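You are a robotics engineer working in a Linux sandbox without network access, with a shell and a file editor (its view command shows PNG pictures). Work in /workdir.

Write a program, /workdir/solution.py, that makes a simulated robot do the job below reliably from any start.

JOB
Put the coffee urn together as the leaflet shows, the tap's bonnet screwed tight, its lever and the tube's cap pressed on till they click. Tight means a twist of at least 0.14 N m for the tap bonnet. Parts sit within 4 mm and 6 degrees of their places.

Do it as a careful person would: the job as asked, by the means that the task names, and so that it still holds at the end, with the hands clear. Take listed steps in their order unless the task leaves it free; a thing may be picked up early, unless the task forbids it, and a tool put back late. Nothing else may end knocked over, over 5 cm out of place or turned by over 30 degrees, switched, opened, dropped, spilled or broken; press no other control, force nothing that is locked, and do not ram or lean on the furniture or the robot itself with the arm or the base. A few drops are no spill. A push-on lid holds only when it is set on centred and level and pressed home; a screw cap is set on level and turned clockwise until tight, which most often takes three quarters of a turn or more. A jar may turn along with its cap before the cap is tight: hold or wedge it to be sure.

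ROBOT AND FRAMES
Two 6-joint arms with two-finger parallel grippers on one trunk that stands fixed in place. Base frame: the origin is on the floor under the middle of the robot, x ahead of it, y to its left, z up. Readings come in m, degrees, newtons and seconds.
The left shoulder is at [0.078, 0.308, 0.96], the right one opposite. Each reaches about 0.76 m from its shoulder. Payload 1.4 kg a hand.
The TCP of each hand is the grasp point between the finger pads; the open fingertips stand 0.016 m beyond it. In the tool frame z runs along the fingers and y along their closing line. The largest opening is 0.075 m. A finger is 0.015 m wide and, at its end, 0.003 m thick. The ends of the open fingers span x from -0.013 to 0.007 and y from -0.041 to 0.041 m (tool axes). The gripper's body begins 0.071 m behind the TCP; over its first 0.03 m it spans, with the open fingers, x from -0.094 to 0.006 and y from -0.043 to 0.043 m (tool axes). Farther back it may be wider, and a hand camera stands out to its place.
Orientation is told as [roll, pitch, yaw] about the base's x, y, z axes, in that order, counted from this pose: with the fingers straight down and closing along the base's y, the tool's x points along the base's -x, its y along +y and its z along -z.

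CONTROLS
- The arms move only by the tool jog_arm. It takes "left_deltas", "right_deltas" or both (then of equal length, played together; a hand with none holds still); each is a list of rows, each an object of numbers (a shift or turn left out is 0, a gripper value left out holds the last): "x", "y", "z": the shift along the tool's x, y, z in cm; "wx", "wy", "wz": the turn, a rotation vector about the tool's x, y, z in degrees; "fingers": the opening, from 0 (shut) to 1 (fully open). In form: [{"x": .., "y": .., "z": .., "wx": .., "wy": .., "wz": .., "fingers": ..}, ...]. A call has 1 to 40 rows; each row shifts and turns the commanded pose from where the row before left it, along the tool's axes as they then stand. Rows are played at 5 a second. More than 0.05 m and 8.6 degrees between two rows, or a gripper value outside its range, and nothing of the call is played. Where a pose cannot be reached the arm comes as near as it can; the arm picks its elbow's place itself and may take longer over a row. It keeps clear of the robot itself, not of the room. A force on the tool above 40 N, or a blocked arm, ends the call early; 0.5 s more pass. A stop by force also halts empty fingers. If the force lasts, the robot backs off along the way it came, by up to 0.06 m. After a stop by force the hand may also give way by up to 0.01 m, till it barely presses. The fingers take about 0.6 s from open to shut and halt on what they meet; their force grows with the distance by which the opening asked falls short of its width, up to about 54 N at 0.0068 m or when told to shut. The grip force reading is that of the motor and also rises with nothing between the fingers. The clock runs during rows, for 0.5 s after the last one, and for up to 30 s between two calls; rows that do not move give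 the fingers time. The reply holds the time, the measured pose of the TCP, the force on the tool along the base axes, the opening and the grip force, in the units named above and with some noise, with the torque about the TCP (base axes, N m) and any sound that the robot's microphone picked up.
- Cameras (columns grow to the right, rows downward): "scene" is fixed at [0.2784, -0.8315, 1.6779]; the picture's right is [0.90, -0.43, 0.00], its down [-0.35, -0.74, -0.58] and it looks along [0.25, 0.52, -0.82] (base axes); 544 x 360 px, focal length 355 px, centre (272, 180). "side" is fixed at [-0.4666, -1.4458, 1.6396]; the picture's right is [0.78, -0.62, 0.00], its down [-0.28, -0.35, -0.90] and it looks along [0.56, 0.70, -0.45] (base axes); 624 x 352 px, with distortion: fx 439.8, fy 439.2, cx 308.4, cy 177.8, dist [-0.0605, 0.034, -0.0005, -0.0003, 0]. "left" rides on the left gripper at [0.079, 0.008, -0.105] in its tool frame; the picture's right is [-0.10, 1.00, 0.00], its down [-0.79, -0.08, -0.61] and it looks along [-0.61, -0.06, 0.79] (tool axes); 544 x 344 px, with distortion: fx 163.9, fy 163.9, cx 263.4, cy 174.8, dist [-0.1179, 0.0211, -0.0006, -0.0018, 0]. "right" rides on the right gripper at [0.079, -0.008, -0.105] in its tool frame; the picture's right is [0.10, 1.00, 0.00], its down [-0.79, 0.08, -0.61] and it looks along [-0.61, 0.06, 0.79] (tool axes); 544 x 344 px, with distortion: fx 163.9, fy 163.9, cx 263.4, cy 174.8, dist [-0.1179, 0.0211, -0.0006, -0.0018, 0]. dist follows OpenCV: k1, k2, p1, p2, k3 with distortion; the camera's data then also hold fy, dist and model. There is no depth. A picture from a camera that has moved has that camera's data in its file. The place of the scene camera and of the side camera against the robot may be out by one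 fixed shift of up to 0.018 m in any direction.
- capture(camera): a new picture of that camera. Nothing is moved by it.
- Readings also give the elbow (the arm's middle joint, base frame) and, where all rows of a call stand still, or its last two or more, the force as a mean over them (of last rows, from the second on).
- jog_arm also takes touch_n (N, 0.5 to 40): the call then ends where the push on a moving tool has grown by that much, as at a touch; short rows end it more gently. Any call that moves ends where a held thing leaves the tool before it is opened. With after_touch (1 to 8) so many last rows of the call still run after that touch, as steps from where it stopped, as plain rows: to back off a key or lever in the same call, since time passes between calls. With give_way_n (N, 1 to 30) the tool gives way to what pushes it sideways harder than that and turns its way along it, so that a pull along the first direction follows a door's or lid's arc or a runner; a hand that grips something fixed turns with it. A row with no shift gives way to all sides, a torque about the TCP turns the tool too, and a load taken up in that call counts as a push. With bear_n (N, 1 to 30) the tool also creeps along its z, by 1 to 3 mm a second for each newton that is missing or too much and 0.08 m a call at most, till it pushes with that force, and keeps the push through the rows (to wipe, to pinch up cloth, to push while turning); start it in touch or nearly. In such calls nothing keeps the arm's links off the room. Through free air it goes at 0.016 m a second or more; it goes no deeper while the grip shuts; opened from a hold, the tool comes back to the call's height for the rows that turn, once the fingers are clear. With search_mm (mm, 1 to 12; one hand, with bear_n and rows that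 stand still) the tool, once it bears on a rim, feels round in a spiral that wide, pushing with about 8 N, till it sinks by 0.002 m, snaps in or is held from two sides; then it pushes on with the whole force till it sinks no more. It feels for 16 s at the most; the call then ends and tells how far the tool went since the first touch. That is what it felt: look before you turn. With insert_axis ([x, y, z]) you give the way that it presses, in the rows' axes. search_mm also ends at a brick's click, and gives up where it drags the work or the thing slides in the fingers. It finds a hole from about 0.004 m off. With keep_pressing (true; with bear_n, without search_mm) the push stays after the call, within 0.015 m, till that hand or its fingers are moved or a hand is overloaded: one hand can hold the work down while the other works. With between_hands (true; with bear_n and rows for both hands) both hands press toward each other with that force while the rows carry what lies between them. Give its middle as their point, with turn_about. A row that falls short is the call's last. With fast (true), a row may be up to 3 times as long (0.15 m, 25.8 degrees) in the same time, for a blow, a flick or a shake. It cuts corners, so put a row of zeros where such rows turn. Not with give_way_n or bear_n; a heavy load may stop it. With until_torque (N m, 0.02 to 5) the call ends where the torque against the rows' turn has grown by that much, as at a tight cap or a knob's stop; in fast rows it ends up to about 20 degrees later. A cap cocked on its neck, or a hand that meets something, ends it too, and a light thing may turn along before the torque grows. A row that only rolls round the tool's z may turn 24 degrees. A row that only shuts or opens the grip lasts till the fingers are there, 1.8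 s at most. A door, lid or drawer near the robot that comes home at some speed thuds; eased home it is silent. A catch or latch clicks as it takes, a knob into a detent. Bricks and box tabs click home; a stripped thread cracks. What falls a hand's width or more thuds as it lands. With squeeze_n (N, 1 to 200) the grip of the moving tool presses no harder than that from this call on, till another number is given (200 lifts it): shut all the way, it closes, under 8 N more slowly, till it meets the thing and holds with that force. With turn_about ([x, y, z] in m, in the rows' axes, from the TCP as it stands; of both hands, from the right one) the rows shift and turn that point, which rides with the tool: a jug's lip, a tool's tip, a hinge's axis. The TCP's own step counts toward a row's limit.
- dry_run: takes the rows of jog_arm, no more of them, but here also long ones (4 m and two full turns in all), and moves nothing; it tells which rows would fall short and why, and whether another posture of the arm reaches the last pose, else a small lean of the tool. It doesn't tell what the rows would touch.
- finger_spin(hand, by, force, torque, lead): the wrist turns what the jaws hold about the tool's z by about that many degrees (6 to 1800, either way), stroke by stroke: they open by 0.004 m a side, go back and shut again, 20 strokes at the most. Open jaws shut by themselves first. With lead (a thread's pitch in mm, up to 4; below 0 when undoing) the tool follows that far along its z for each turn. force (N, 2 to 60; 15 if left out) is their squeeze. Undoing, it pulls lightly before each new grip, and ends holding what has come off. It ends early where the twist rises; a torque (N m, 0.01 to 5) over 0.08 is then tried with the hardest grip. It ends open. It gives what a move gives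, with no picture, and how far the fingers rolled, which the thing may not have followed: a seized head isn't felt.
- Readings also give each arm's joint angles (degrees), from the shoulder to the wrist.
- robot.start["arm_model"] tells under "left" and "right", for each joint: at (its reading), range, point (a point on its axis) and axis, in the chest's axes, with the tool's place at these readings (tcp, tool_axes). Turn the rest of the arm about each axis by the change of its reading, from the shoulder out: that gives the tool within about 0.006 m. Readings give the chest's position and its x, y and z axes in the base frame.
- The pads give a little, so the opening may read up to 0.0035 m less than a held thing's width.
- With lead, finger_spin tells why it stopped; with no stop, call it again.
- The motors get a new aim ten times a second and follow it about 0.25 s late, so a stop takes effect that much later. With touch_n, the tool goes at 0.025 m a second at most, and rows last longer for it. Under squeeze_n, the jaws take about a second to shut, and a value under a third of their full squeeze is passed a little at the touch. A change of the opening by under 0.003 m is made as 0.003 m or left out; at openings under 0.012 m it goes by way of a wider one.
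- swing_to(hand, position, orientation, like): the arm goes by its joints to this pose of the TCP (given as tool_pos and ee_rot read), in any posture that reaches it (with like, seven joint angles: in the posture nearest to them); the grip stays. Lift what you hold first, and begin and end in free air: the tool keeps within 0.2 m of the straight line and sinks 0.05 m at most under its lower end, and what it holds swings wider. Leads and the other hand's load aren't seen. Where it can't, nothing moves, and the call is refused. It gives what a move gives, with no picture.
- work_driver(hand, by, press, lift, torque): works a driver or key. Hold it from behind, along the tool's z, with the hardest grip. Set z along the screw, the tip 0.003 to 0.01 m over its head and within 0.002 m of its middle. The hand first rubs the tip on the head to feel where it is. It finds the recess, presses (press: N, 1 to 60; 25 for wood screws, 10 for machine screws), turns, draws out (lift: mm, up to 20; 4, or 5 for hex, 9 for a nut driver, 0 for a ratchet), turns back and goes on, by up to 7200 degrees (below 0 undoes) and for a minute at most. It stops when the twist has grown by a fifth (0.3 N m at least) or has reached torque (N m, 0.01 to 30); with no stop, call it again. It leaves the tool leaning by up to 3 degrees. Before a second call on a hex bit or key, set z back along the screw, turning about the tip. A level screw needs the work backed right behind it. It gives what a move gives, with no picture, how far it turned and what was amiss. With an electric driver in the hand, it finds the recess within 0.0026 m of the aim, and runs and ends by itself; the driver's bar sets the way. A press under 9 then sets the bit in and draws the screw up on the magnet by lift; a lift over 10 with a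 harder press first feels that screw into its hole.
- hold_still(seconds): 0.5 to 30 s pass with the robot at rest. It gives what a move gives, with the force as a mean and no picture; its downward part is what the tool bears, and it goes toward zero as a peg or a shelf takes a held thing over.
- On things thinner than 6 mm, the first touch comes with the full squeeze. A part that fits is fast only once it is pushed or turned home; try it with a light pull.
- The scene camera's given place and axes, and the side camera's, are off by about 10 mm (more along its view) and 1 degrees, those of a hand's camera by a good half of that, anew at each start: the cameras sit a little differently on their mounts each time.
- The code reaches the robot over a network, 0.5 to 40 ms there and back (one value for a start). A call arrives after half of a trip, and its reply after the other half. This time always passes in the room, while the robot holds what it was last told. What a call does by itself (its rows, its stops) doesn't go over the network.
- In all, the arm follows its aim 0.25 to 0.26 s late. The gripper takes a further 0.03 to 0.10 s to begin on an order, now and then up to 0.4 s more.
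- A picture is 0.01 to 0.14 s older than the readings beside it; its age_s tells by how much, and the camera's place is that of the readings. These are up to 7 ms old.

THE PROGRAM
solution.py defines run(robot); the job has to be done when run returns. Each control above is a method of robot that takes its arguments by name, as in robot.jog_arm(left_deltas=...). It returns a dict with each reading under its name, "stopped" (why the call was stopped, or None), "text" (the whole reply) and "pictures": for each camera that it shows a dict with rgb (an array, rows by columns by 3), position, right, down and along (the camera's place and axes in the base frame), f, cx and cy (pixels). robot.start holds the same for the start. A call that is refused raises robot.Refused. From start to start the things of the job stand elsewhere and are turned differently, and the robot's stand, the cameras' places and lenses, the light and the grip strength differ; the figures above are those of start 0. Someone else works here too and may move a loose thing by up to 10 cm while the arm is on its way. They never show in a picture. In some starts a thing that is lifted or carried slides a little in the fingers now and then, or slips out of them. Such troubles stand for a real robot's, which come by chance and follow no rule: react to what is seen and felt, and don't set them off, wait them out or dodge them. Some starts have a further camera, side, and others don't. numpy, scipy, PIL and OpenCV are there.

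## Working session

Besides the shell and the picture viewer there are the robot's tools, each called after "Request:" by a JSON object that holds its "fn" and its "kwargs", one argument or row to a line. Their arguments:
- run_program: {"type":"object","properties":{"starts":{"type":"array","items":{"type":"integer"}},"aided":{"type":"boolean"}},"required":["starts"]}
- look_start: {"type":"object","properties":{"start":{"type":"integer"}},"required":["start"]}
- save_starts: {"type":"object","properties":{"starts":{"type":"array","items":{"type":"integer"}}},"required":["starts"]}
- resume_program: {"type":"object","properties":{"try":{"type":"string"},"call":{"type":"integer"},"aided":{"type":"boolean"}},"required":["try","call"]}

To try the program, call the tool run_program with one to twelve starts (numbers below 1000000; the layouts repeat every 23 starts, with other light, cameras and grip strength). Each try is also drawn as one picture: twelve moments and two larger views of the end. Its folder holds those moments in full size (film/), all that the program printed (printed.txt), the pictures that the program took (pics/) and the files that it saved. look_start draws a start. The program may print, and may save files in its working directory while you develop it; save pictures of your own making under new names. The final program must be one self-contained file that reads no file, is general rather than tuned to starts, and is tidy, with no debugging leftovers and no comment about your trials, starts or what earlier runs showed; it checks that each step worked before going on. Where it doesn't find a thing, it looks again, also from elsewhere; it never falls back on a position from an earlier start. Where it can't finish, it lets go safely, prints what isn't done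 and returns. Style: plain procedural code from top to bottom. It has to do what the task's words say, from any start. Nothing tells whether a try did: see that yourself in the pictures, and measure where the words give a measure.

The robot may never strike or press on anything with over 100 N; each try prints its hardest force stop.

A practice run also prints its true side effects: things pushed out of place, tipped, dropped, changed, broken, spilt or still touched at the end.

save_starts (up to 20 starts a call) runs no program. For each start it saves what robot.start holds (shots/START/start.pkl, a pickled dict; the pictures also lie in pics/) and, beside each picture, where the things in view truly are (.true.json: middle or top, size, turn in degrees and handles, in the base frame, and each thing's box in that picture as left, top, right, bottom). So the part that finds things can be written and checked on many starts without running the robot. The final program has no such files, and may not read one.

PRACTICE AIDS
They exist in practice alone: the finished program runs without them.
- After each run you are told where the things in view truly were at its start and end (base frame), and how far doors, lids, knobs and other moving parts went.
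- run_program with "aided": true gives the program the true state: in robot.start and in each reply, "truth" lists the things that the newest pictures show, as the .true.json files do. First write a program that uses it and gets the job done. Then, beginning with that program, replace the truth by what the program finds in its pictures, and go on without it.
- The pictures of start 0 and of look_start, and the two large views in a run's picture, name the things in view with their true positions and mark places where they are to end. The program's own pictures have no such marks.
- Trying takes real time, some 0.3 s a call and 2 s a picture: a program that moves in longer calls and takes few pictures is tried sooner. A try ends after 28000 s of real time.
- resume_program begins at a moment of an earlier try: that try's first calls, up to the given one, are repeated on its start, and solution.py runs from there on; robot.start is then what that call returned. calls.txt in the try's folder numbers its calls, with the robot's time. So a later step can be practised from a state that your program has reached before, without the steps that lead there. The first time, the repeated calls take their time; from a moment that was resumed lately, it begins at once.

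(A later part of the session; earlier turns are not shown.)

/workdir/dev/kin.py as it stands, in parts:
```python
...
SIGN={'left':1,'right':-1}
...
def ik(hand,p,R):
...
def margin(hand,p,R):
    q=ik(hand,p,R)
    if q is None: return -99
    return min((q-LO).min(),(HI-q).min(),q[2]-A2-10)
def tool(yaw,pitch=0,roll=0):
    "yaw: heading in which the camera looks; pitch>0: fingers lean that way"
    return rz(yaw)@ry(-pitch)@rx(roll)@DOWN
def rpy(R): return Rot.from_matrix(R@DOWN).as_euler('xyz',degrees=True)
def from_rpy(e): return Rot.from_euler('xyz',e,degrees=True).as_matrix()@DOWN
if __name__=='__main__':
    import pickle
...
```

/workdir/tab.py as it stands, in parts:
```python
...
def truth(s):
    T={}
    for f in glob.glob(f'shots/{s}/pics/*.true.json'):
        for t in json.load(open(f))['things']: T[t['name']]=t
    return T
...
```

Request:
{"fn": "run_program", "kwargs": {
  "starts": [0],
  "aided": true
}}

```text
start 0: the program ran to its end; ended at 8 s after 10 calls; force stops 0; side effects: none; picture: runs/004_start0/film.png
truly, at the start (base frame, m): coffee urn middle [0.675, -0.125, 0.87], turned -89.0 degrees; tap plunger middle [0.495, 0.223, 0.789], turned -96.0 degrees; tap spring middle [0.489, 0.168, 0.77], turned -96.0 degrees; sight tube middle [0.478, 0.054, 0.831], turned -96.0 degrees; pump stem middle [0.463, -0.062, 0.835], turned 10.0 degrees; coffee basket middle [0.667, -0.376, 0.775], turned 168.0 degrees; spreader plate middle [0.523, -0.587, 0.748], turned 16.0 degrees; urn lid middle [0.764, 0.185, 0.764], turned -28.0 degrees; tap bonnet middle [0.574, 0.159, 0.749], turned -34.0 degrees; tap lever middle [0.484, 0.111, 0.788], turned -96.0 degrees; tube cap middle [0.462, -0.271, 0.752], turned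 -2.0 degrees; tap parts board middle [0.486, 0.138, 0.756], turned -96.0 degrees
truly, at the end (base frame, m): coffee urn middle [0.675, -0.125, 0.87], turned -89.0 degrees; tap plunger middle [0.495, 0.223, 0.789], turned -96.0 degrees; tap spring middle [0.489, 0.168, 0.77], turned -96.0 degrees; sight tube middle [0.478, 0.054, 0.831], turned -96.0 degrees; pump stem middle [0.463, -0.062, 0.835], turned 10.0 degrees; coffee basket middle [0.667, -0.376, 0.775], turned 168.0 degrees; spreader plate middle [0.523, -0.587, 0.748], turned 16.0 degrees; urn lid middle [0.764, 0.185, 0.764], turned -28.0 degrees; tap bonnet middle [0.574, 0.159, 0.749], turned -34.0 degrees; tap lever middle [0.484, 0.111, 0.788], turned -96.0 degrees; tube cap middle [0.462, -0.271, 0.752], turned -2.0 degrees; tap parts board middle [0.486, 0.138, 0.756], turned -96.0 degrees
], [0.0, 1.0, 0.0], [0.0, 0.0, 1.0]] []
1.268629789352417 time: 6.2
left_tool_pos: [0.2914, 0.4179, 1.0062]
left_ee_rot: [0.5, 0.0, 0.1]
left_ft_force: [-1.2, -0.9, -1.7]
left_torque: [0.02, -0.02, 0.01]
left_gripper_width: 0.0749
left_gripper_force: 0.1
left_joint angles: [-22.9, 6.0, 0.0, 92.3, 81.5, 90.5, -22.8]
left_elbow: [0.1042, 0.3183, 1.223]
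right_tool_pos: [0.2227, -0.4991, 1.0069]
right_ee_rot: [-0.5, 0.0, -0.1]
right_ft_force: [-0.1, -0.8, 0.4]
right_torque: [-0.02, -0.02, 0.02]
right_gripper_width: 0.0749
right_gripper_force: 0.1
right_joint angles: [-43.8, 3.1, 0.0, 95.3, 81.2, 90.3, -43.6]
right_elbow: [0.0849, -0.3241, 1.224]
left joints allow a turn about the tool's z of: [100.0, -150.0]
chest position: [0.0001, 0.0, 0.9598]
chest axes: [[1.0, 0.0, 0.0], [0.0, 1.0, 0.0], [0.0, 0.0, 1.0]] []
0.9845104217529297 time: 7.1
left_tool_pos: [0.3498, 0.3504, 1.0496]
left_ee_rot: [0.0, -29.7, -0.2]
left_ft_force: [1.9, 0.2, 1.0]
left_torque: [-0.04, 0.05, -0.03]
left_gripper_width: 0.0749
left_gripper_force: 0.2
left_joint angles: [-11.6, -11.0, 0.0, 100.7, 61.1, 84.2, -10.3]
left_elbow: [0.0299, 0.294, 1.219]
right_tool_pos: [0.2226, -0.4992, 1.0069]
right_ee_rot: [-0.5, 0.0, -0.1]
right_ft_force: [-0.2, -0.2, 0.4]
right_torque: [-0.01, -0.01, -0.02]
right_gripper_width: 0.0749
right_gripper_force: 0.0
right_joint angles: [-43.8, 3.1, 0.0, 95.3, 81.2, 90.3, -43.7]
right_elbow: [0.0849, -0.3241, 1.224]
chest position: [0.0001, 0.0, 0.9598]
chest axes: [[1.0, 0.0, 0.0], [0.0, 1.0, 0.0], [0.0, 0.0, 1.0]] []
0.05725359916687012 every row is in reach ['stopped', 'text', 'every row is in reach', 'truth', 'pictures']
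0.8982393741607666 time: 8.2
left_tool_pos: [0.3498, 0.3504, 1.0496]
left_ee_rot: [0.0, -29.9, -0.1]
left_ft_force: [0.9, 0.1, 0.8]
left_mean force: [1.03, 0.04, 1.06]
left_torque: [0.01, 0.01, -0.03]
left_gripper_width: 0.0749
left_gripper_force: 0.1
left_joint angles: [-11.7, -11.0, 0.0, 100.8, 60.9, 84.1, -10.2]
left_elbow: [0.0299, 0.294, 1.219]
right_tool_pos: [0.2226, -0.4992, 1.0069]
right_ee_rot: [-0.5, 0.0, -0.2]
right_ft_force: [0.2, 0.0, 0.5]
right_mean force: [-0.13, -0.08, -0.09]
right_torque: [0.03, 0.04, 0.0]
right_gripper_width: 0.0749
right_gripper_force: 0.0
right_joint angles: [-43.8, 3.1, 0.0, 95.3, 81.2, 90.3, -43.6]
right_elbow: [0.0849, -0.3241, 1.224]
left joints allow a turn about the tool's z of: [110.0, -130.0]
chest position: [0.0001, 0.0, 0.9598]
chest axes: [[1.0, 0.0, 0.0], [0.0, 1.0, 0.0], [0.0, 0.0, 1.0]] []
```

```bash
cd /workdir; ls -R runs/004_start0; cat runs/004_start0/calls.txt; grep -v -E '^(right_|chest|left_(elbow|torque|gripper))' runs/004_start0/printed.txt | cut -c1-600
```

```text
runs/004_start0:
calls.txt
film
film.png
pics
printed.txt
solution.py

runs/004_start0/film:
00_0s.png
01_0s.png
02_0s.png
03_6s.png
04_6s.png
05_6s.png
06_6s.png
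07_6s.png
08_6s.png
09_8s.png
10_8s.png
11_8s.png

runs/004_start0/pics:
000_left.json
000_left.png
000_right.json
000_right.png
000_scene.json
000_scene.png
000_side.json
000_side.png
004_left.json
004_left.png
1 0.7 s jog_arm
2 1.4 s jog_arm
3 2.1 s jog_arm
4 2.1 s capture
5 3.2 s hold_still
6 4.7 s jog_arm
7 6.2 s jog_arm
8 7.1 s swing_to
9 7.1 s dry_run
10 8.2 s jog_arm
/workdir/runs/004_start0 ['.link', 'solution.py', 'printed.txt', 'pics'] True
['Refused', 'start']
{'stopped': None, 'time': 0.0, 'left_tool_pos': [0.29, 0.417, 1.0052], 'left_ee_rot': [0.5, 0.1, 0.1], 'left_ft_force': [0.7, 0.6, -0.1], 'left_torque': [0.02, -0.01, -0.01], 'left_gripper_width': 0.0749, 'left_gripper_force': 0.0, 'left_joint angles': [-22.8, 5.7, 0.0, 92.8, 81.3, 90.5, -22.7], 'left_elbow': [0.103, 0.318, 1.2229], 'right_tool_pos': [0.2227, -0.4991, 1.0069], 'right_ee_rot': [-0.5, 0.0, -0.1], 'right_ft_force': [0.4, -0.3, 0.9], 'right_torque': [-0.02, 0.02, 0.02], 'right_gripper_width': 0.0749, 'right_gripper_force': 0.0, 'right_joint angles': [-43.8, 3.1, 0.0, 95.3, 81.2, 9
0.6696944236755371 time: 0.7
left_tool_pos: [0.2901, 0.4171, 1.0052]
left_ee_rot: [0.5, 0.1, 0.1]
left_ft_force: [-0.7, 0.2, -1.3]
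left_mean force: [0.26, 0.62, 0.26]
left_joint angles: [-22.9, 5.7, 0.0, 92.8, 81.3, 90.5, -22.7]
left joints allow a turn about the tool's z of: [100.0, -150.0]
0.5852363109588623 time: 1.4
left_tool_pos: [0.2901, 0.4171, 1.0052]
left_ee_rot: [0.5, 0.1, 0.1]
left_ft_force: [-0.3, 0.2, 0.2]
left_mean force: [0.18, -0.28, 0.32]
left_joint angles: [-22.9, 5.7, 0.0, 92.8, 81.3, 90.5, -22.7]
left joints allow a turn about the tool's z of: [100.0, -150.0]
0.5868887901306152 time: 2.1
left_tool_pos: [0.2901, 0.4171, 1.0052]
left_ee_rot: [0.5, 0.1, 0.1]
left_ft_force: [-0.6, 0.1, 0.0]
left_mean force: [-0.35, 0.12, 0.07]
left_joint angles: [-22.9, 5.7, 0.0, 92.8, 81.3, 90.5, -22.7]
left joints allow a turn about the tool's z of: [100.0, -150.0]
0.759347677230835 taken ['left'] ['stopped', 'text', 'taken', 'truth', 'pictures']
0.7291429042816162 time: 3.2
left_tool_pos: [0.2901, 0.4171, 1.0052]
left_ee_rot: [0.5, 0.1, 0.1]
left_ft_force: [0.8, 0.6, -0.3]
left_mean force: [0.29, 0.01, 0.11]
left_joint angles: [-22.9, 5.7, 0.0, 92.8, 81.3, 90.5, -22.7]
1.2762548923492432 time: 4.7
left_tool_pos: [0.2914, 0.4182, 0.9567]
left_ee_rot: [0.5, 0.0, 0.1]
left_ft_force: [1.6, 0.2, 0.4]
left_joint angles: [-23.0, 6.1, 0.0, 103.4, 70.3, 90.5, -22.8]
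left joints allow a turn about the tool's z of: [100.0, -150.0]
1.268629789352417 time: 6.2
left_tool_pos: [0.2914, 0.4179, 1.0062]
left_ee_rot: [0.5, 0.0, 0.1]
left_ft_force: [-1.2, -0.9, -1.7]
left_joint angles: [-22.9, 6.0, 0.0, 92.3, 81.5, 90.5, -22.8]
left joints allow a turn about the tool's z of: [100.0, -150.0]
0.9845104217529297 time: 7.1
left_tool_pos: [0.3498, 0.3504, 1.0496]
left_ee_rot: [0.0, -29.7, -0.2]
left_ft_force: [1.9, 0.2, 1.0]
left_joint angles: [-11.6, -11.0, 0.0, 100.7, 61.1, 84.2, -10.3]
0.05725359916687012 every row is in reach ['stopped', 'text', 'every row is in reach', 'truth', 'pictures']
0.8982393741607666 time: 8.2
left_tool_pos: [0.3498, 0.3504, 1.0496]
left_ee_rot: [0.0, -29.9, -0.1]
left_ft_force: [0.9, 0.1, 0.8]
left_mean force: [1.03, 0.04, 1.06]
left_joint angles: [-11.7, -11.0, 0.0, 100.8, 60.9, 84.1, -10.2]
left joints allow a turn about the tool's z of: [110.0, -130.0]
```

```bash
cd /workdir; cat > dev/dv.py <<'E'
import numpy as np, pickle, time
from kin import *
np.set_printoptions(precision=4,suppress=True,linewidth=160)
CAMP={'left':np.array([0.0794,0.0068,-0.1034]),'right':np.array([0.08,-0.0067,-0.105])}
class Dev:
    def __init__(s,robot):
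        s.r=robot;s.last=robot.start;s.log=[];s.n=0;s.truth={};s.shots=[]
        s._tr(robot.start)
        s.cmd={h:s.pose(h) for h in SIGN} if 'left_tool_pos' in robot.start else {}
    def _tr(s,r):
        t=r.get('truth')
        if t:
            for x in (t if isinstance(t,list) else t['things']): s.truth[x['name']]=x
    def call(s,name,**k):
        r=getattr(s.r,name)(**k);s.n+=1;s._tr(r)
        if 'left_tool_pos' in r: s.last=r
        s.log.append((s.n,name,k,{a:b for a,b in r.items() if a!='pictures'}))
        return r
    def pose(s,h): return np.array(s.last[h+'_tool_pos']),from_rpy(s.last[h+'_ee_rot'])
    def q(s,h): return np.array(s.last[h+'_joint angles'])[[0,1,3,4,5,6]]
    def show(s,h,tag=''):
        r=s.last;p,R=s.pose(h);c=s.cmd[h]
        extra=[l for l in r['text'].split('\n') if not l.startswith(('left_','right_','chest','time','left joints','right joints'))]
        print(s.n,tag,'t',r['time'],'p',p,'err mm',((p-c[0])*1000).round(1),'rot',Rot.from_matrix(R@c[1].T).as_rotvec(degrees=True).round(1),'F',r.get(h+'_mean force',r[h+'_ft_force']),'T',r[h+'_torque'],'w',r[h+'_gripper_width'],r[h+'_gripper_force'],r['stopped'],extra)
    def swing(s,h,p,R):
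        q=ik(h,np.array(p),R);k={}
        if q is not None: k['like']=[float(v) for v in np.insert(q,2,0)]
        r=s.call('swing_to',hand=h,position=[float(v) for v in p],orientation=[float(v) for v in rpy(R)],**k)
        s.cmd[h]=(np.array(p,float),R);return r
    def rows(s,h,p,R,step=0.04,turn=8):
        p0,R0=s.cmd[h];p=np.array(p,float)
        w=Rot.from_matrix(R0.T@R).as_rotvec(degrees=True)
        n=int(max(1,np.ceil(np.linalg.norm(p-p0)/step),np.ceil(np.linalg.norm(w)/turn)))
        out=[]
        for i in range(n):
            Ri=R0@Rot.from_rotvec(w*i/n,degrees=True).as_matrix()
            d=Ri.T@(p-p0)/n*100
            out.append(dict(x=float(d[0]),y=float(d[1]),z=float(d[2]),wx=float(w[0]/n),wy=float(w[1]/n),wz=float(w[2]/n)))
        return out
    def go(s,h,p,R=None,step=0.04,turn=8,rest=0,fingers=None,**k):
        if R is None: R=s.cmd[h][1]
        rows=s.rows(h,p,R,step,turn)+[{}]*rest
        if fingers is not None: rows[0]=dict(rows[0],fingers=fingers)
        r=s.call('jog_arm',**{h+'_deltas':rows},**k)
        s.cmd[h]=(np.array(p,float),R) if not r['stopped'] else s.pose(h)
        return r
    def by(s,h,d,**k): return s.go(h,s.cmd[h][0]+np.array(d),**k)
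    def grip(s,h,w,**k):
        return s.call('jog_arm',**{h+'_deltas':[{'fingers':float(np.clip(w/0.075,0,1))}]},**k)
    def shot(s,cam,tag=''):
        r=s.call('capture',camera=cam);p=dict(r['pictures'][cam])
        p.update(cam=cam,n=s.n,tag=tag,read={a:b for a,b in s.last.items() if a not in('pictures','truth','text','arm_model')},truth=dict(s.truth))
        s.shots.append(p);return p
    def save(s):
        pickle.dump(dict(log=s.log,shots=s.shots,start={k:v for k,v in s.r.start.items()}),open('data.pkl','wb'))
def urn_axis(t):
    a=np.radians(t['yaw']);d=np.array([np.sin(a),-np.cos(a),0])
    return np.array(t['centre'])-0.046*d,d
E
cat > solution.py <<'E'
import sys; sys.path.insert(0,'/workdir/dev')
from dv import *
def run(robot):
    D=Dev(robot)
    try: main(D)
    finally: D.save()
def main(D):
    print(D.r.start['truth'] if not isinstance(D.r.start['truth'],list) else D.r.start['truth'][0])
    T=D.truth
    ax,d=urn_axis(T['coffee urn']);tap=ax+0.165*d
    def look(h,p,R,tag=''):
        m=margin(h,np.array(p),R)
        if m<1: print('skip',tag,p,m);return
        D.go(h,p,R,rest=2);D.show(h,tag);D.shot(h,tag)
    h='left'
    B=np.array(T['tap parts board']['centre'])
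    for n,z in [('tap plunger',0.86),('tap spring',0.85),('tap bonnet',0.81)]:
        c=np.array(T[n]['centre'])
        look(h,[c[0],c[1],1.0],tool(0),n)
        look(h,[c[0],c[1],z],tool(0),n)
        look(h,[c[0]+0.07,c[1],z-0.02],tool(0),n)
        D.go(h,[c[0]+0.0,c[1],1.0],tool(0))
    c=np.array(T['tap bonnet']['centre'])
    # small steps
    D.go(h,[0.42,0.40,0.87],tool(0),rest=2);D.show(h,'base')
    for ax_ in range(3):
        for sg in (1,-1):
            for i in range(4):
                e=np.zeros(3);e[ax_]=sg*0.001
                D.by(h,e);D.show(h,'step%d%+d'%(ax_,sg))
    D.go(h,[0.42,0.40,1.0],tool(0))
    c=np.array(T['urn lid']['centre'])
    look(h,[c[0]-0.05,c[1]+0.02,0.9],tool(-10,35),'lid')
    look(h,[c[0]-0.02,c[1],0.83],tool(-10,35),'lid')
    look(h,[0.5,0.3,1.05],tool(-30,30),'urn')
    h='right'
    D.go(h,[0.33,-0.2,1.02],tool(20,10))
    look(h,[tap[0],tap[1],1.0],tool(20,10),'tap')
    look(h,[tap[0]+0.02,tap[1],0.92],tool(20,0),'tap')
    look(h,[tap[0]+0.02,tap[1],0.88],tool(0,0),'tap')
    look(h,[tap[0]+0.02,tap[1],0.90],tool(60,0),'tap')
    look(h,[tap[0]+0.02,tap[1],0.90],tool(100,0),'tap')
    look(h,[tap[0]+0.02,tap[1]-0.07,1.02],tool(30,20),'br')
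    look(h,[tap[0]+0.07,tap[1]-0.07,1.05],tool(30,30),'br')
    look(h,[ax[0]-0.04,ax[1],1.08],tool(20,50),'in')
    look(h,[ax[0]+0.02,ax[1],1.06],tool(20,55),'in')
    look(h,[0.55,-0.33,1.05],tool(0,40),'leaf')
    look(h,[0.65,-0.42,0.97],tool(0,50),'leaf')
    look(h,[0.68,-0.50,0.95],tool(-10,50),'leaf')
    look(h,[0.68,-0.36,0.95],tool(-10,50),'leaf')
    c=np.array(T['coffee basket']['centre'])
    look(h,[c[0]-0.02,c[1],0.88],tool(0,25),'basket')
    c=np.array(T['spreader plate']['centre'])
    look(h,[c[0]+0.03,c[1],0.88],tool(0,0),'spr')
    look(h,[c[0]+0.05,c[1],0.79],tool(0,0),'spr')
    D.shot('scene');D.shot('side')
E
```

```text
(no output)
```

Request:
{"fn": "run_program", "kwargs": {
  "starts": [21],
  "aided": true
}}

```text
start 21: the program ran to its end; ended at 70 s after 80 calls; force stops 1, the hardest at 40 N; side effects: none; picture: runs/005_start21/film.png
truly, at the start (base frame, m): coffee urn middle [0.583, -0.102, 0.87], turned -83.0 degrees; tap plunger middle [0.366, 0.252, 0.789], turned -89.0 degrees; tap spring middle [0.367, 0.197, 0.77], turned -89.0 degrees; sight tube middle [0.369, 0.082, 0.831], turned -89.0 degrees; pump stem middle [0.344, -0.273, 0.835], turned 27.0 degrees; coffee basket middle [0.604, -0.374, 0.775], turned -91.0 degrees; spreader plate middle [0.429, -0.541, 0.748], turned -81.0 degrees; urn lid middle [0.651, 0.167, 0.764], turned 89.0 degrees; tap bonnet middle [0.457, 0.359, 0.749], turned -88.0 degrees; tap lever middle [0.368, 0.139, 0.788], turned -89.0 degrees; tube cap middle [0.373, -0.11, 0.752], turned 47.0 degrees; tap parts board middle [0.367, 0.167, 0.756], turned -89.0 degrees
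truly, at the end (base frame, m): coffee urn middle [0.57, -0.196, 0.87], turned -169.0 degrees; tap plunger middle [0.366, 0.252, 0.789], turned -89.0 degrees; sight tube middle [0.369, 0.082, 0.831], turned -89.0 degrees; pump stem middle [0.344, -0.273, 0.835], turned 27.0 degrees; coffee basket middle [0.609, -0.412, 0.775], turned -89.0 degrees; spreader plate middle [0.429, -0.541, 0.748], turned -81.0 degrees; urn lid middle [0.625, 0.258, 0.764], turned 90.0 degrees; tap bonnet middle [0.457, 0.359, 0.749], turned -88.0 degrees; tap lever middle [0.368, 0.139, 0.788], turned -89.0 degrees; tube cap middle [0.373, -0.11, 0.752], turned 47.0 degrees; tap parts board middle [0.367, 0.167, 0.756], turned -89.0 degrees; leaflet middle [0.848, -0.561, 0.873], turned -101.0 degrees
1233  0.8961] err mm [-13.5  -6.8  -3.9] rot [-1.5  3.5 -0.1] F [0.52, 1.47, -3.08] T [0.0, -0.41, 0.27] w 0.075 0.1 None []
57 br t 52.4 p [ 0.4548 -0.1548  0.9378] err mm [0. 0. 0.] rot [0. 0. 0.] F [1.4, -0.4, -2.8] T [0.0, 0.29, -0.07] w 0.0748 0.0 stopped in row 7 (right hand): the force on the tool passed its limit at 40 N (the readings are from after the stop); the commanded pose is now the measured one ['stops so far: 1, the hardest at 40 N', 'stopped in row 7 (right hand): the force on the tool passed its limit at 40 N (the readings are from after the stop); the commanded pose is now the measured one']
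59 br t 54.5 p [ 0.5424 -0.1787  1.0566] err mm [7.5 7.8 6.6] rot [ 2.7 -4.3  0.5] F [0.17, 2.78, 0.32] T [0.07, 0.01, 0.02] w 0.075 0.1 None ['stops so far: 1, the hardest at 40 N']
61 in t 56.0 p [ 0.5912 -0.0924  1.0928] err mm [ 2.5  4.  12.8] rot [ 1.4 -4.3  0.8] F [-3.4, -1.03, -1.66] T [0.0, 0.0, 0.0] w 0.075 0.1 None ['stops so far: 1, the hardest at 40 N']
63 in t 57.3 p [ 0.6514 -0.0919  1.0766] err mm [ 2.7  4.5 16.6] rot [ 1.5 -4.2  0.4] F [-3.34, -1.36, -1.48] T [0.0, -0.03, -0.03] w 0.075 0.0 None ['stops so far: 1, the hardest at 40 N']
65 leaf t 59.6 p [ 0.5586 -0.3252  1.0538] err mm [8.6 4.8 3.8] rot [ 1.7 -4.2  0.2] F [0.89, 0.2, -0.07] T [-0.03, -0.04, -0.07] w 0.075 0.0 None ['stops so far: 1, the hardest at 40 N']
67 leaf t 61.4 p [ 0.6639 -0.4143  0.9798] err mm [13.9  5.7  9.8] rot [ 1.7 -4.3  0.1] F [-1.8, 0.0, -0.28] T [-0.02, 0.03, 0.0] w 0.075 0.0 None ['stops so far: 1, the hardest at 40 N']
69 leaf t 62.9 p [ 0.699  -0.4924  0.9605] err mm [19.   7.6 10.5] rot [ 1.5 -4.9  0.7] F [-0.01, -0.08, 0.18] T [0.01, 0.0, -0.01] w 0.075 0.0 None ['stops so far: 1, the hardest at 40 N']
71 leaf t 64.6 p [ 0.6966 -0.3535  0.9606] err mm [16.6  6.5 10.6] rot [ 1.1 -4.2  0.8] F [3.8, -1.4, 1.02] T [0.01, 0.0, 0.18] w 0.075 0.0 None ['stops so far: 1, the hardest at 40 N']
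73 basket t 66.3 p [ 0.6127 -0.4024  0.8862] err mm [23.7  9.6  6.2] rot [ 1.5 -4.7  0.1] F [-0.54, 0.2, -0.6] T [0.0, -0.01, 0.0] w 0.075 0.2 None ['stops so far: 1, the hardest at 40 N']
75 spr t 68.2 p [ 0.4847 -0.5329  0.871 ] err mm [25.7  8.1 -9. ] rot [ 1.4 -4.6  0.3] F [-2.28, 1.32, -0.45] T [-0.02, -0.03, -0.01] w 0.075 0.1 None ['stops so far: 1, the hardest at 40 N']
77 spr t 69.8 p [ 0.5105 -0.5316  0.7842] err mm [31.5  9.4 -5.8] rot [ 1.4 -4.7  0.6] F [-2.77, 1.25, 0.31] T [-0.02, -0.02, 0.02] w 0.075 0.0 None ['stops so far: 1, the hardest at 40 N']
```

```bash
cd /workdir; cut -c1-260 runs/005_start21/printed.txt | head -48; cat > dev/mont.py <<'E'
import sys,pickle,cv2,numpy as np
def mont(ims,out,cols=3,scale=1.0,labels=None):
    ims=[cv2.resize(i,None,fx=scale,fy=scale,interpolation=cv2.INTER_CUBIC) if scale!=1 else i.copy() for i in ims]
    h=max(i.shape[0] for i in ims);w=max(i.shape[1] for i in ims);rows=(len(ims)+cols-1)//cols
    W=np.zeros((h*rows,w*cols,3),np.uint8)
    for k,i in enumerate(ims):
        if i.ndim==2: i=np.dstack([i]*3)
        i=np.ascontiguousarray(i)
        if labels: cv2.putText(i,str(labels[k]),(3,14),cv2.FONT_HERSHEY_SIMPLEX,0.5,(255,255,0),1)
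        W[k//cols*h:k//cols*h+i.shape[0],k%cols*w:k%cols*w+i.shape[1]]=i
    cv2.imwrite(out,W[...,::-1])
if __name__=='__main__':
    d=pickle.load(open(sys.argv[1]+'/data.pkl','rb'))
    sel=eval('np.r_[%s]'%sys.argv[2]);cols=int(sys.argv[3]);sc=float(sys.argv[4])
    S=[d['shots'][i] for i in sel if i<len(d['shots'])]
    crop=eval(sys.argv[5]) if len(sys.argv)>5 else (0,0,9999,9999)
    mont([s['rgb'][crop[1]:crop[3],crop[0]:crop[2]] for s in S],'/workdir/pics/a.png',cols,sc,['%d n%d %s'%(i,s['n'],s['tag']) for i,s in zip(sel,S)])
E
python3 dev/mont.py runs/005_start21 0:12 3 1
```

```text
{'name': 'coffee urn', 'centre': [0.583, -0.102, 0.87], 'size': [0.266, 0.277, 0.26], 'yaw': -83.0, 'tilt': 0, 'foot_top_z': [0.74, 1.0]}
1 tap plunger t 1.9 p [0.3669 0.253  0.9986] err mm [ 0.9  1.  -1.4] rot [-0.  -0.2 -0.2] F [-1.61, -0.27, -0.97] T [0.0, -0.02, -0.02] w 0.075 0.1 None []
3 tap plunger t 3.7 p [0.3673 0.2507 0.8609] err mm [ 1.3 -1.3  0.9] rot [ 0.1 -0.  -0.2] F [-0.56, 0.27, 0.39] T [0.01, 0.05, 0.02] w 0.075 0.1 None []
5 tap plunger t 5.0 p [0.4371 0.2503 0.8398] err mm [ 1.1 -1.7 -0.2] rot [ 0.1 -0.1  0.1] F [-2.2, 0.0, 0.18] T [-0.04, -0.01, -0.01] w 0.075 0.0 None []
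8 tap spring t 7.8 p [0.366  0.1976 0.9994] err mm [-1.   0.6 -0.6] rot [-0.1  0.  -0.2] F [-2.48, 0.36, -1.17] T [-0.03, 0.02, 0.01] w 0.075 0.2 None []
10 tap spring t 9.5 p [0.3688 0.1956 0.8505] err mm [ 1.8 -1.4  0.5] rot [-0.1  0.  -0.1] F [0.15, -0.15, 0.29] T [0.01, 0.0, -0.02] w 0.075 0.1 None []
12 tap spring t 10.8 p [0.4399 0.1958 0.8295] err mm [ 2.9 -1.2 -0.5] rot [-0.1 -0.1  0.1] F [-1.24, 0.25, 0.19] T [0.02, -0.03, 0.0] w 0.075 0.0 None []
skip tap bonnet [np.float64(0.457), np.float64(0.359), 1.0] -11.853885260189855
15 tap bonnet t 14.7 p [0.4572 0.3581 0.8087] err mm [ 0.2 -0.9 -1.3] rot [0.3 0.1 0.1] F [-2.32, -0.02, -0.03] T [0.01, 0.03, 0.0] w 0.075 0.0 None []
17 tap bonnet t 16.0 p [0.5278 0.3609 0.7911] err mm [0.8 1.9 1.1] rot [ 0.3 -0.1 -0.2] F [-1.49, -0.07, 0.57] T [0.03, 0.04, -0.02] w 0.075 0.1 None []
20 base t 19.2 p [0.435  0.3999 0.8234] err mm [ 15.   -0.1 -46.6] rot [0.4 0.  0.1] F [-0.5, -0.5, -0.14] T [0.01, 0.0, 0.06] w 0.075 0.0 None []
21 step0+1 t 19.9 p [0.4354 0.3996 0.823 ] err mm [ 14.4  -0.4 -47. ] rot [0.4 0.  0. ] F [-1.9, -0.9, 0.4] T [0.02, 0.02, 0.0] w 0.075 0.1 None []
22 step0+1 t 20.6 p [0.4374 0.3999 0.822 ] err mm [ 15.4  -0.1 -48. ] rot [0.4 0.  0. ] F [-3.8, 0.2, 1.1] T [0.04, -0.04, 0.02] w 0.075 0.1 None []
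23 step0+1 t 21.3 p [0.4389 0.3998 0.8223] err mm [ 15.9  -0.2 -47.7] rot [0.4 0.  0. ] F [-3.5, 0.5, -0.1] T [0.05, -0.01, -0.01] w 0.075 0.1 None []
24 step0+1 t 22.0 p [0.439  0.3998 0.8224] err mm [ 15.   -0.2 -47.6] rot [ 0.4 -0.1  0. ] F [-1.3, -0.7, -0.5] T [-0.02, -0.02, -0.01] w 0.075 0.1 None []
25 step0-1 t 22.7 p [0.439  0.3998 0.8224] err mm [ 16.   -0.2 -47.6] rot [ 0.4 -0.1  0. ] F [-1.5, -0.6, -0.5] T [0.0, -0.02, 0.0] w 0.075 0.0 None []
26 step0-1 t 23.4 p [0.4376 0.4    0.8218] err mm [ 15.6   0.  -48.2] rot [ 0.4  0.1 -0. ] F [2.5, 0.1, 0.3] T [0.04, 0.07, 0.03] w 0.075 0.0 None []
27 step0-1 t 24.1 p [0.4362 0.3994 0.821 ] err mm [ 15.2  -0.6 -49. ] rot [0.2 0.  0.1] F [1.3, 0.2, 0.5] T [-0.04, -0.01, 0.0] w 0.075 0.0 None []
28 step0-1 t 24.8 p [0.4361 0.3997 0.8223] err mm [ 16.1  -0.3 -47.7] rot [ 0.3 -0.2  0.1] F [1.9, 1.0, -1.2] T [0.02, -0.02, 0.0] w 0.075 0.0 None []
29 step1+1 t 25.5 p [0.436  0.3999 0.822 ] err mm [ 16.   -1.1 -48. ] rot [ 0.3 -0.2  0.1] F [0.8, 0.4, -0.7] T [0.02, 0.01, 0.0] w 0.075 0.0 None []
30 step1+1 t 26.2 p [0.4363 0.4015 0.8226] err mm [ 16.3  -0.5 -47.4] rot [ 0.3 -0.3  0.1] F [-0.5, -0.4, -0.1] T [-0.01, 0.01, 0.0] w 0.075 0.1 None []
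31 step1+1 t 26.9 p [0.4357 0.4021 0.8222] err mm [ 15.7  -0.9 -47.8] rot [ 0.3 -0.2  0.1] F [1.1, 0.0, -1.2] T [0.01, 0.04, -0.04] w 0.075 0.2 None []
32 step1+1 t 27.6 p [0.4362 0.4037 0.8226] err mm [ 16.2  -0.3 -47.4] rot [ 0.3 -0.3  0.1] F [1.9, 0.2, -1.3] T [0.03, 0.01, 0.03] w 0.075 0.0 None []
33 step1-1 t 28.4 p [0.4353 0.403  0.8223] err mm [ 15.3   0.  -47.7] rot [ 0.3 -0.2  0.1] F [1.7, -0.4, 0.1] T [0.04, -0.01, -0.01] w 0.075 0.0 None []
34 step1-1 t 29.1 p [0.4351 0.4023 0.8217] err mm [ 15.1   0.3 -48.3] rot [ 0.3 -0.1  0. ] F [1.7, 0.3, -1.3] T [0.0, -0.01, 0.02] w 0.075 0.0 None []
35 step1-1 t 29.8 p [0.4353 0.4018 0.8226] err mm [ 15.3   0.8 -47.4] rot [ 0.3 -0.2  0. ] F [1.7, -0.1, -0.5] T [0.0, -0.02, 0.0] w 0.075 0.1 None []
36 step1-1 t 30.5 p [0.4355 0.4014 0.8224] err mm [ 15.5   1.4 -47.6] rot [ 0.3 -0.2 -0.1] F [1.4, -0.7, -0.5] T [0.02, -0.02, 0.01] w 0.075 0.1 None []
37 step2+1 t 31.2 p [0.4354 0.3999 0.8227] err mm [ 15.4  -0.1 -48.3] rot [ 0.3 -0.2 -0.1] F [2.6, 0.7, -0.4] T [0.01, 0.06, 0.0] w 0.075 0.0 None []
38 step2+1 t 31.9 p [0.435  0.4005 0.8238] err mm [ 15.    0.5 -48.2] rot [ 0.3 -0.2  0. ] F [-0.1, 0.1, -0.9] T [-0.01, -0.04, 0.0] w 0.075 0.1 None []
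39 step2+1 t 32.6 p [0.4348 0.4001 0.8247] err mm [ 14.8   0.1 -48.3] rot [ 0.3 -0.2 -0.1] F [0.2, 0.2, -1.1] T [0.03, 0.0, -0.01] w 0.075 0.0 None []
40 step2+1 t 33.3 p [0.4356 0.4003 0.826 ] err mm [ 15.6   0.3 -48. ] rot [ 0.3 -0.2 -0.1] F [0.0, 0.2, -1.5] T [0.04, 0.01, -0.01] w 0.075 0.0 None []
41 step2-1 t 34.0 p [0.4349 0.4003 0.8256] err mm [ 14.9   0.3 -47.4] rot [ 0.3 -0.2  0. ] F [1.3, 0.1, 0.2] T [0.0, 0.0, -0.04] w 0.075 0.1 None []
42 step2-1 t 34.7 p [0.4353 0.4005 0.8256] err mm [ 15.3   0.5 -46.4] rot [ 0.3 -0.2  0. ] F [-1.5, -0.5, -0.3] T [0.01, 0.03, 0.0] w 0.075 0.1 None []
43 step2-1 t 35.4 p [0.4346 0.4001 0.8236] err mm [ 14.6   0.1 -47.4] rot [ 0.3 -0.2  0. ] F [0.1, 0.4, 0.8] T [-0.04, 0.06, 0.01] w 0.075 0.0 None []
44 step2-1 t 36.1 p [0.4347 0.4002 0.8233] err mm [ 14.7   0.2 -46.7] rot [ 0.3 -0.2  0. ] F [-0.8, 0.1, -1.2] T [-0.02, -0.02, 0.02] w 0.075 0.0 None []
46 lid t 39.9 p [0.6165 0.1863 0.8527] err mm [ 15.5  -0.7 -47.3] rot [ 0.1 -0.1 -0.1] F [-1.8, 0.32, -0.13] T [0.02, 0.01, -0.01] w 0.075 0.1 None []
48 lid t 41.2 p [0.6449 0.1667 0.7828] err mm [ 13.9  -0.3 -47.2] rot [ 0.2  0.1 -0.2] F [-3.87, 0.54, 0.26] T [0.01, -0.03, 0.01] w 0.075 0.1 None []
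50 urn t 43.7 p [0.5144 0.2978 1.0026] err mm [ 14.4  -2.2 -47.4] rot [ 0.1 -0.2  0.3] F [1.6, 0.4, -0.26] T [0.03, -0.01, -0.02] w 0.075 0.1 None []
skip tap [np.float64(0.46488700795468263), np.float64(-0.11650245186521255), 1.0] -4.688380410026468
skip tap [np.float64(0.48488700795468265), np.float64(-0.11650245186521255), 0.92] -99
53 tap t 47.0 p [ 0.4578 -0.1169  0.8945] err mm [-27.1  -0.4  14.5] rot [0.3 5.2 1.8] F [-16.94, -1.61, 12.41] T [0.49, -2.87, 0.16] w 0.0748 0.0 None []
skip tap [np.float64(0.48488700795468265), np.float64(-0.11650245186521255), 0.9] -1.0379355819065097
55 tap t 50.5 p [ 0.4714 -0.1233  0.8961] err mm [-13.5  -6.8  -3.9] rot [-1.5  3.5 -0.1] F [0.52, 1.47, -3.08] T [0.0, -0.41, 0.27] w 0.075 0.1 None []
57 br t 52.4 p [ 0.4548 -0.1548  0.9378] err mm [0. 0. 0.] rot [0. 0. 0.] F [1.4, -0.4, -2.8] T [0.0, 0.29, -0.07] w 0.0748 0.0 stopped in row 7 (right hand): the force on the tool passed its limit at 40 N (the readings are from after the stop); the commanded 
59 br t 54.5 p [ 0.5424 -0.1787  1.0566] err mm [7.5 7.8 6.6] rot [ 2.7 -4.3  0.5] F [0.17, 2.78, 0.32] T [0.07, 0.01, 0.02] w 0.075 0.1 None ['stops so far: 1, the hardest at 40 N']
61 in t 56.0 p [ 0.5912 -0.0924  1.0928] err mm [ 2.5  4.  12.8] rot [ 1.4 -4.3  0.8] F [-3.4, -1.03, -1.66] T [0.0, 0.0, 0.0] w 0.075 0.1 None ['stops so far: 1, the hardest at 40 N']
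63 in t 57.3 p [ 0.6514 -0.0919  1.0766] err mm [ 2.7  4.5 16.6] rot [ 1.5 -4.2  0.4] F [-3.34, -1.36, -1.48] T [0.0, -0.03, -0.03] w 0.075 0.0 None ['stops so far: 1, the hardest at 40 N']
65 leaf t 59.6 p [ 0.5586 -0.3252  1.0538] err mm [8.6 4.8 3.8] rot [ 1.7 -4.2  0.2] F [0.89, 0.2, -0.07] T [-0.03, -0.04, -0.07] w 0.075 0.0 None ['stops so far: 1, the hardest at 40 N']
```

View /workdir/pics/a.png

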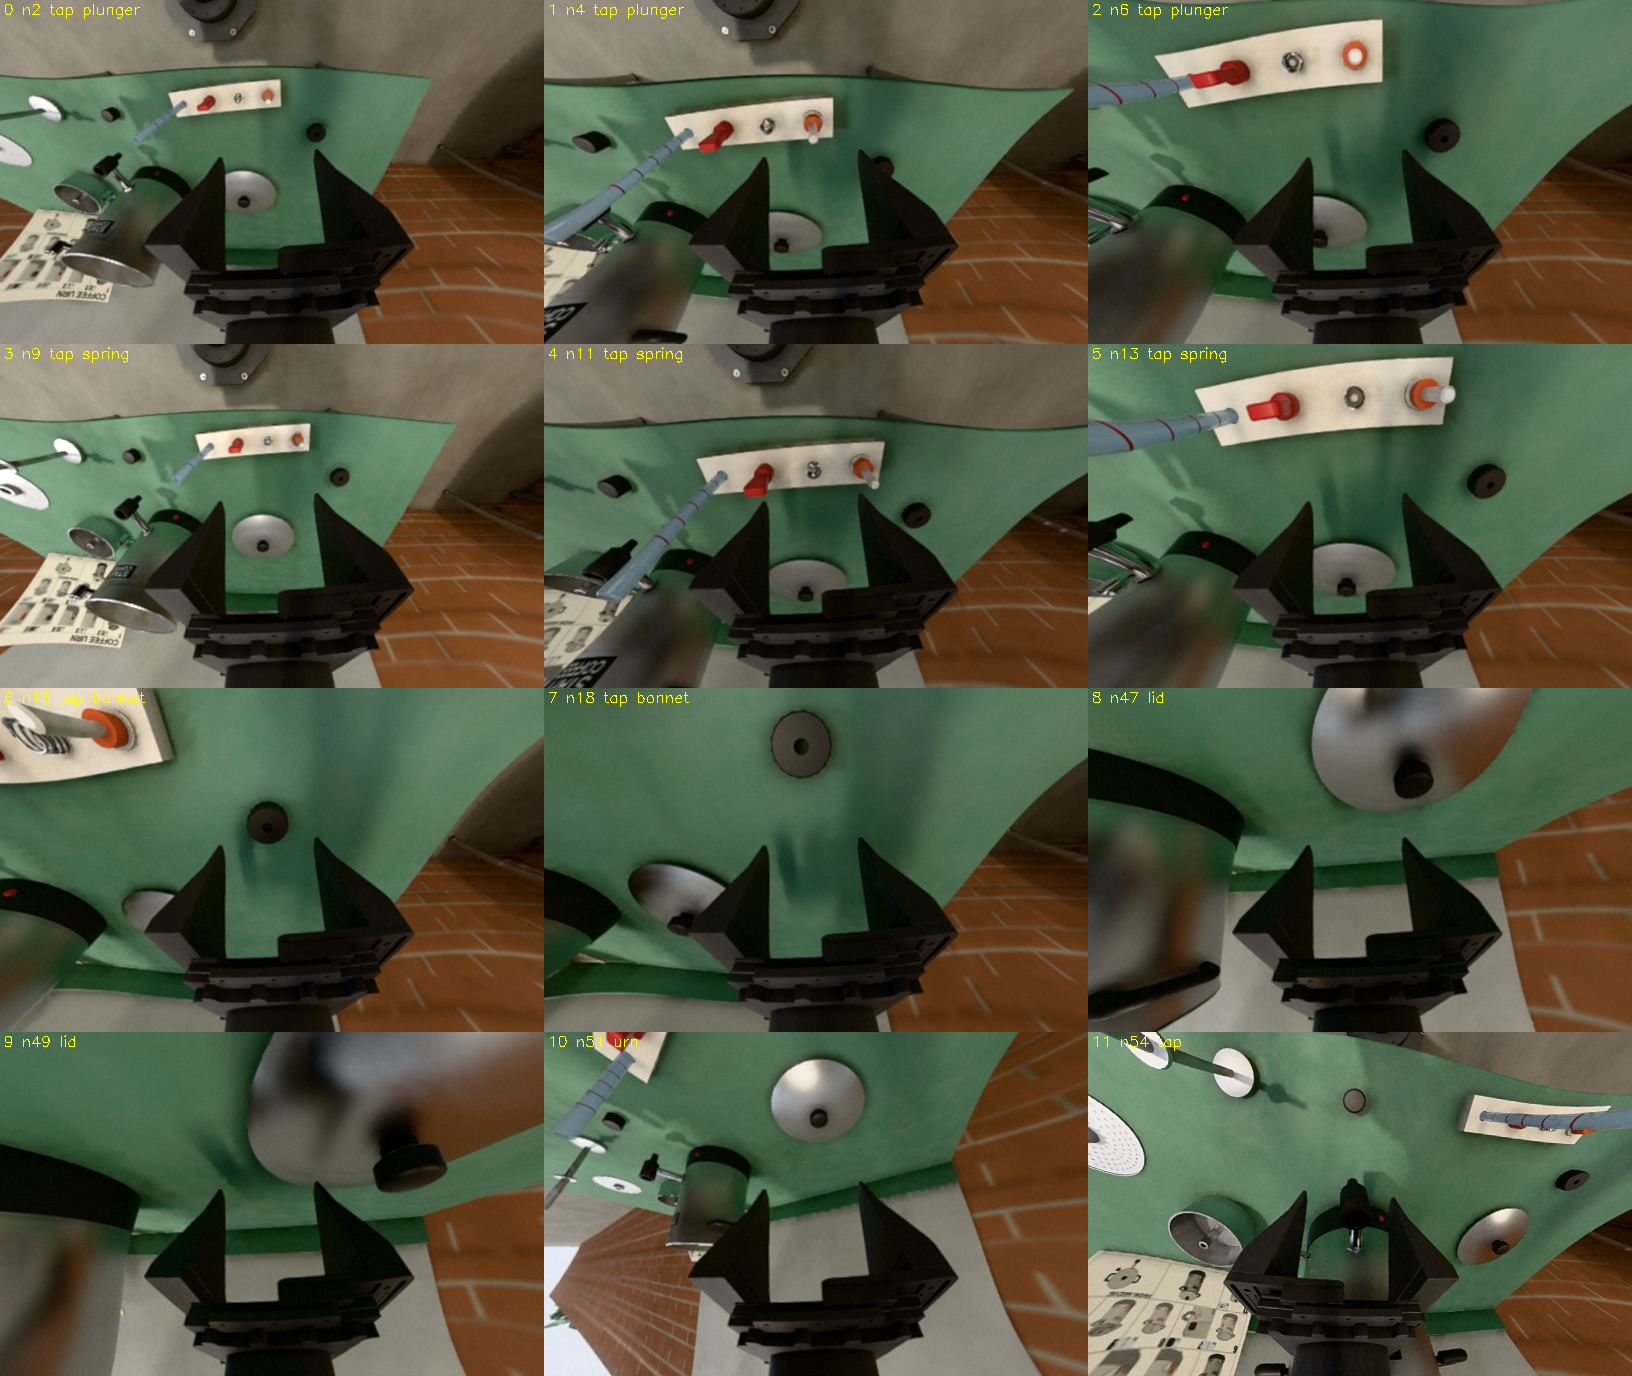

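```bash
cd /workdir; python3 dev/mont.py runs/005_start21 12:24 3 1; python3 - <<'E'
import pickle
d=pickle.load(open('/workdir/runs/005_start21/data.pkl','rb'))
for n,name,k,r in d['log']:
    if n in (19,52): print(n,[l for l in r['text'].split('\n') if not l.startswith(('left_','right_','chest'))],r['stopped'])
    if name=='capture': print(n,[(t['name'],t['centre'],t['yaw']) for t in r['truth'] if t['name'] in('urn lid','coffee urn')])
E
```

```text
2 [('coffee urn', [0.583, -0.102, 0.87], -83.0), ('urn lid', [0.651, 0.167, 0.764], 89.0)]
4 [('coffee urn', [0.583, -0.102, 0.87], -83.0), ('urn lid', [0.651, 0.167, 0.764], 89.0)]
6 [('coffee urn', [0.583, -0.102, 0.87], -83.0), ('urn lid', [0.651, 0.167, 0.764], 89.0)]
9 [('coffee urn', [0.583, -0.102, 0.87], -83.0), ('urn lid', [0.651, 0.167, 0.764], 89.0)]
11 [('coffee urn', [0.583, -0.102, 0.87], -83.0), ('urn lid', [0.651, 0.167, 0.764], 89.0)]
13 [('coffee urn', [0.583, -0.102, 0.87], -83.0), ('urn lid', [0.651, 0.167, 0.764], 89.0)]
16 [('coffee urn', [0.583, -0.102, 0.87], -83.0), ('urn lid', [0.651, 0.167, 0.764], 89.0)]
18 [('coffee urn', [0.583, -0.102, 0.87], -83.0), ('urn lid', [0.651, 0.167, 0.764], 89.0)]
19 ['time: 17.5', 'left hand out of reach, approached as far as the arm can: row 5 (row 5: joint 4 at its end (1 is at the shoulder); short by 0.013 m and 0.0 degrees)', "left joints allow a turn about the tool's z of: [110.0, -130.0]"] None
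47 [('coffee urn', [0.583, -0.102, 0.87], -83.0), ('urn lid', [0.626, 0.253, 0.764], 90.0)]
49 [('coffee urn', [0.583, -0.102, 0.87], -83.0), ('urn lid', [0.625, 0.258, 0.764], 90.0)]
51 [('coffee urn', [0.583, -0.102, 0.87], -83.0), ('urn lid', [0.625, 0.258, 0.764], 90.0)]
52 ['time: 44.9', "right joints allow a turn about the tool's z of: [120.0, -120.0]"] None
54 [('coffee urn', [0.598, -0.094, 0.885], -84.0), ('urn lid', [0.625, 0.258, 0.764], 90.0)]
56 [('coffee urn', [0.577, -0.007, 0.88], -124.0), ('urn lid', [0.625, 0.258, 0.764], 90.0)]
58 [('coffee urn', [0.57, -0.061, 0.892], -103.0), ('urn lid', [0.625, 0.258, 0.764], 90.0)]
60 [('coffee urn', [0.57, -0.196, 0.87], -169.0), ('urn lid', [0.625, 0.258, 0.764], 90.0)]
62 [('coffee urn', [0.57, -0.196, 0.87], -169.0), ('urn lid', [0.625, 0.258, 0.764], 90.0)]
64 [('coffee urn', [0.57, -0.196, 0.87], -169.0), ('urn lid', [0.625, 0.258, 0.764], 90.0)]
66 [('coffee urn', [0.57, -0.196, 0.87], -169.0), ('urn lid', [0.625, 0.258, 0.764], 90.0)]
68 [('coffee urn', [0.57, -0.196, 0.87], -169.0), ('urn lid', [0.625, 0.258, 0.764], 90.0)]
70 [('coffee urn', [0.57, -0.196, 0.87], -169.0), ('urn lid', [0.625, 0.258, 0.764], 90.0)]
72 [('coffee urn', [0.57, -0.196, 0.87], -169.0), ('urn lid', [0.625, 0.258, 0.764], 90.0)]
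74 [('coffee urn', [0.57, -0.196, 0.87], -169.0), ('urn lid', [0.625, 0.258, 0.764], 90.0)]
76 [('coffee urn', [0.57, -0.196, 0.87], -169.0), ('urn lid', [0.625, 0.258, 0.764], 90.0)]
78 [('coffee urn', [0.57, -0.196, 0.87], -169.0), ('urn lid', [0.625, 0.258, 0.764], 90.0)]
79 [('coffee urn', [0.57, -0.196, 0.87], -169.0), ('urn lid', [0.625, 0.258, 0.764], 90.0)]
80 [('coffee urn', [0.57, -0.196, 0.87], -169.0), ('urn lid', [0.625, 0.258, 0.764], 90.0)]
```

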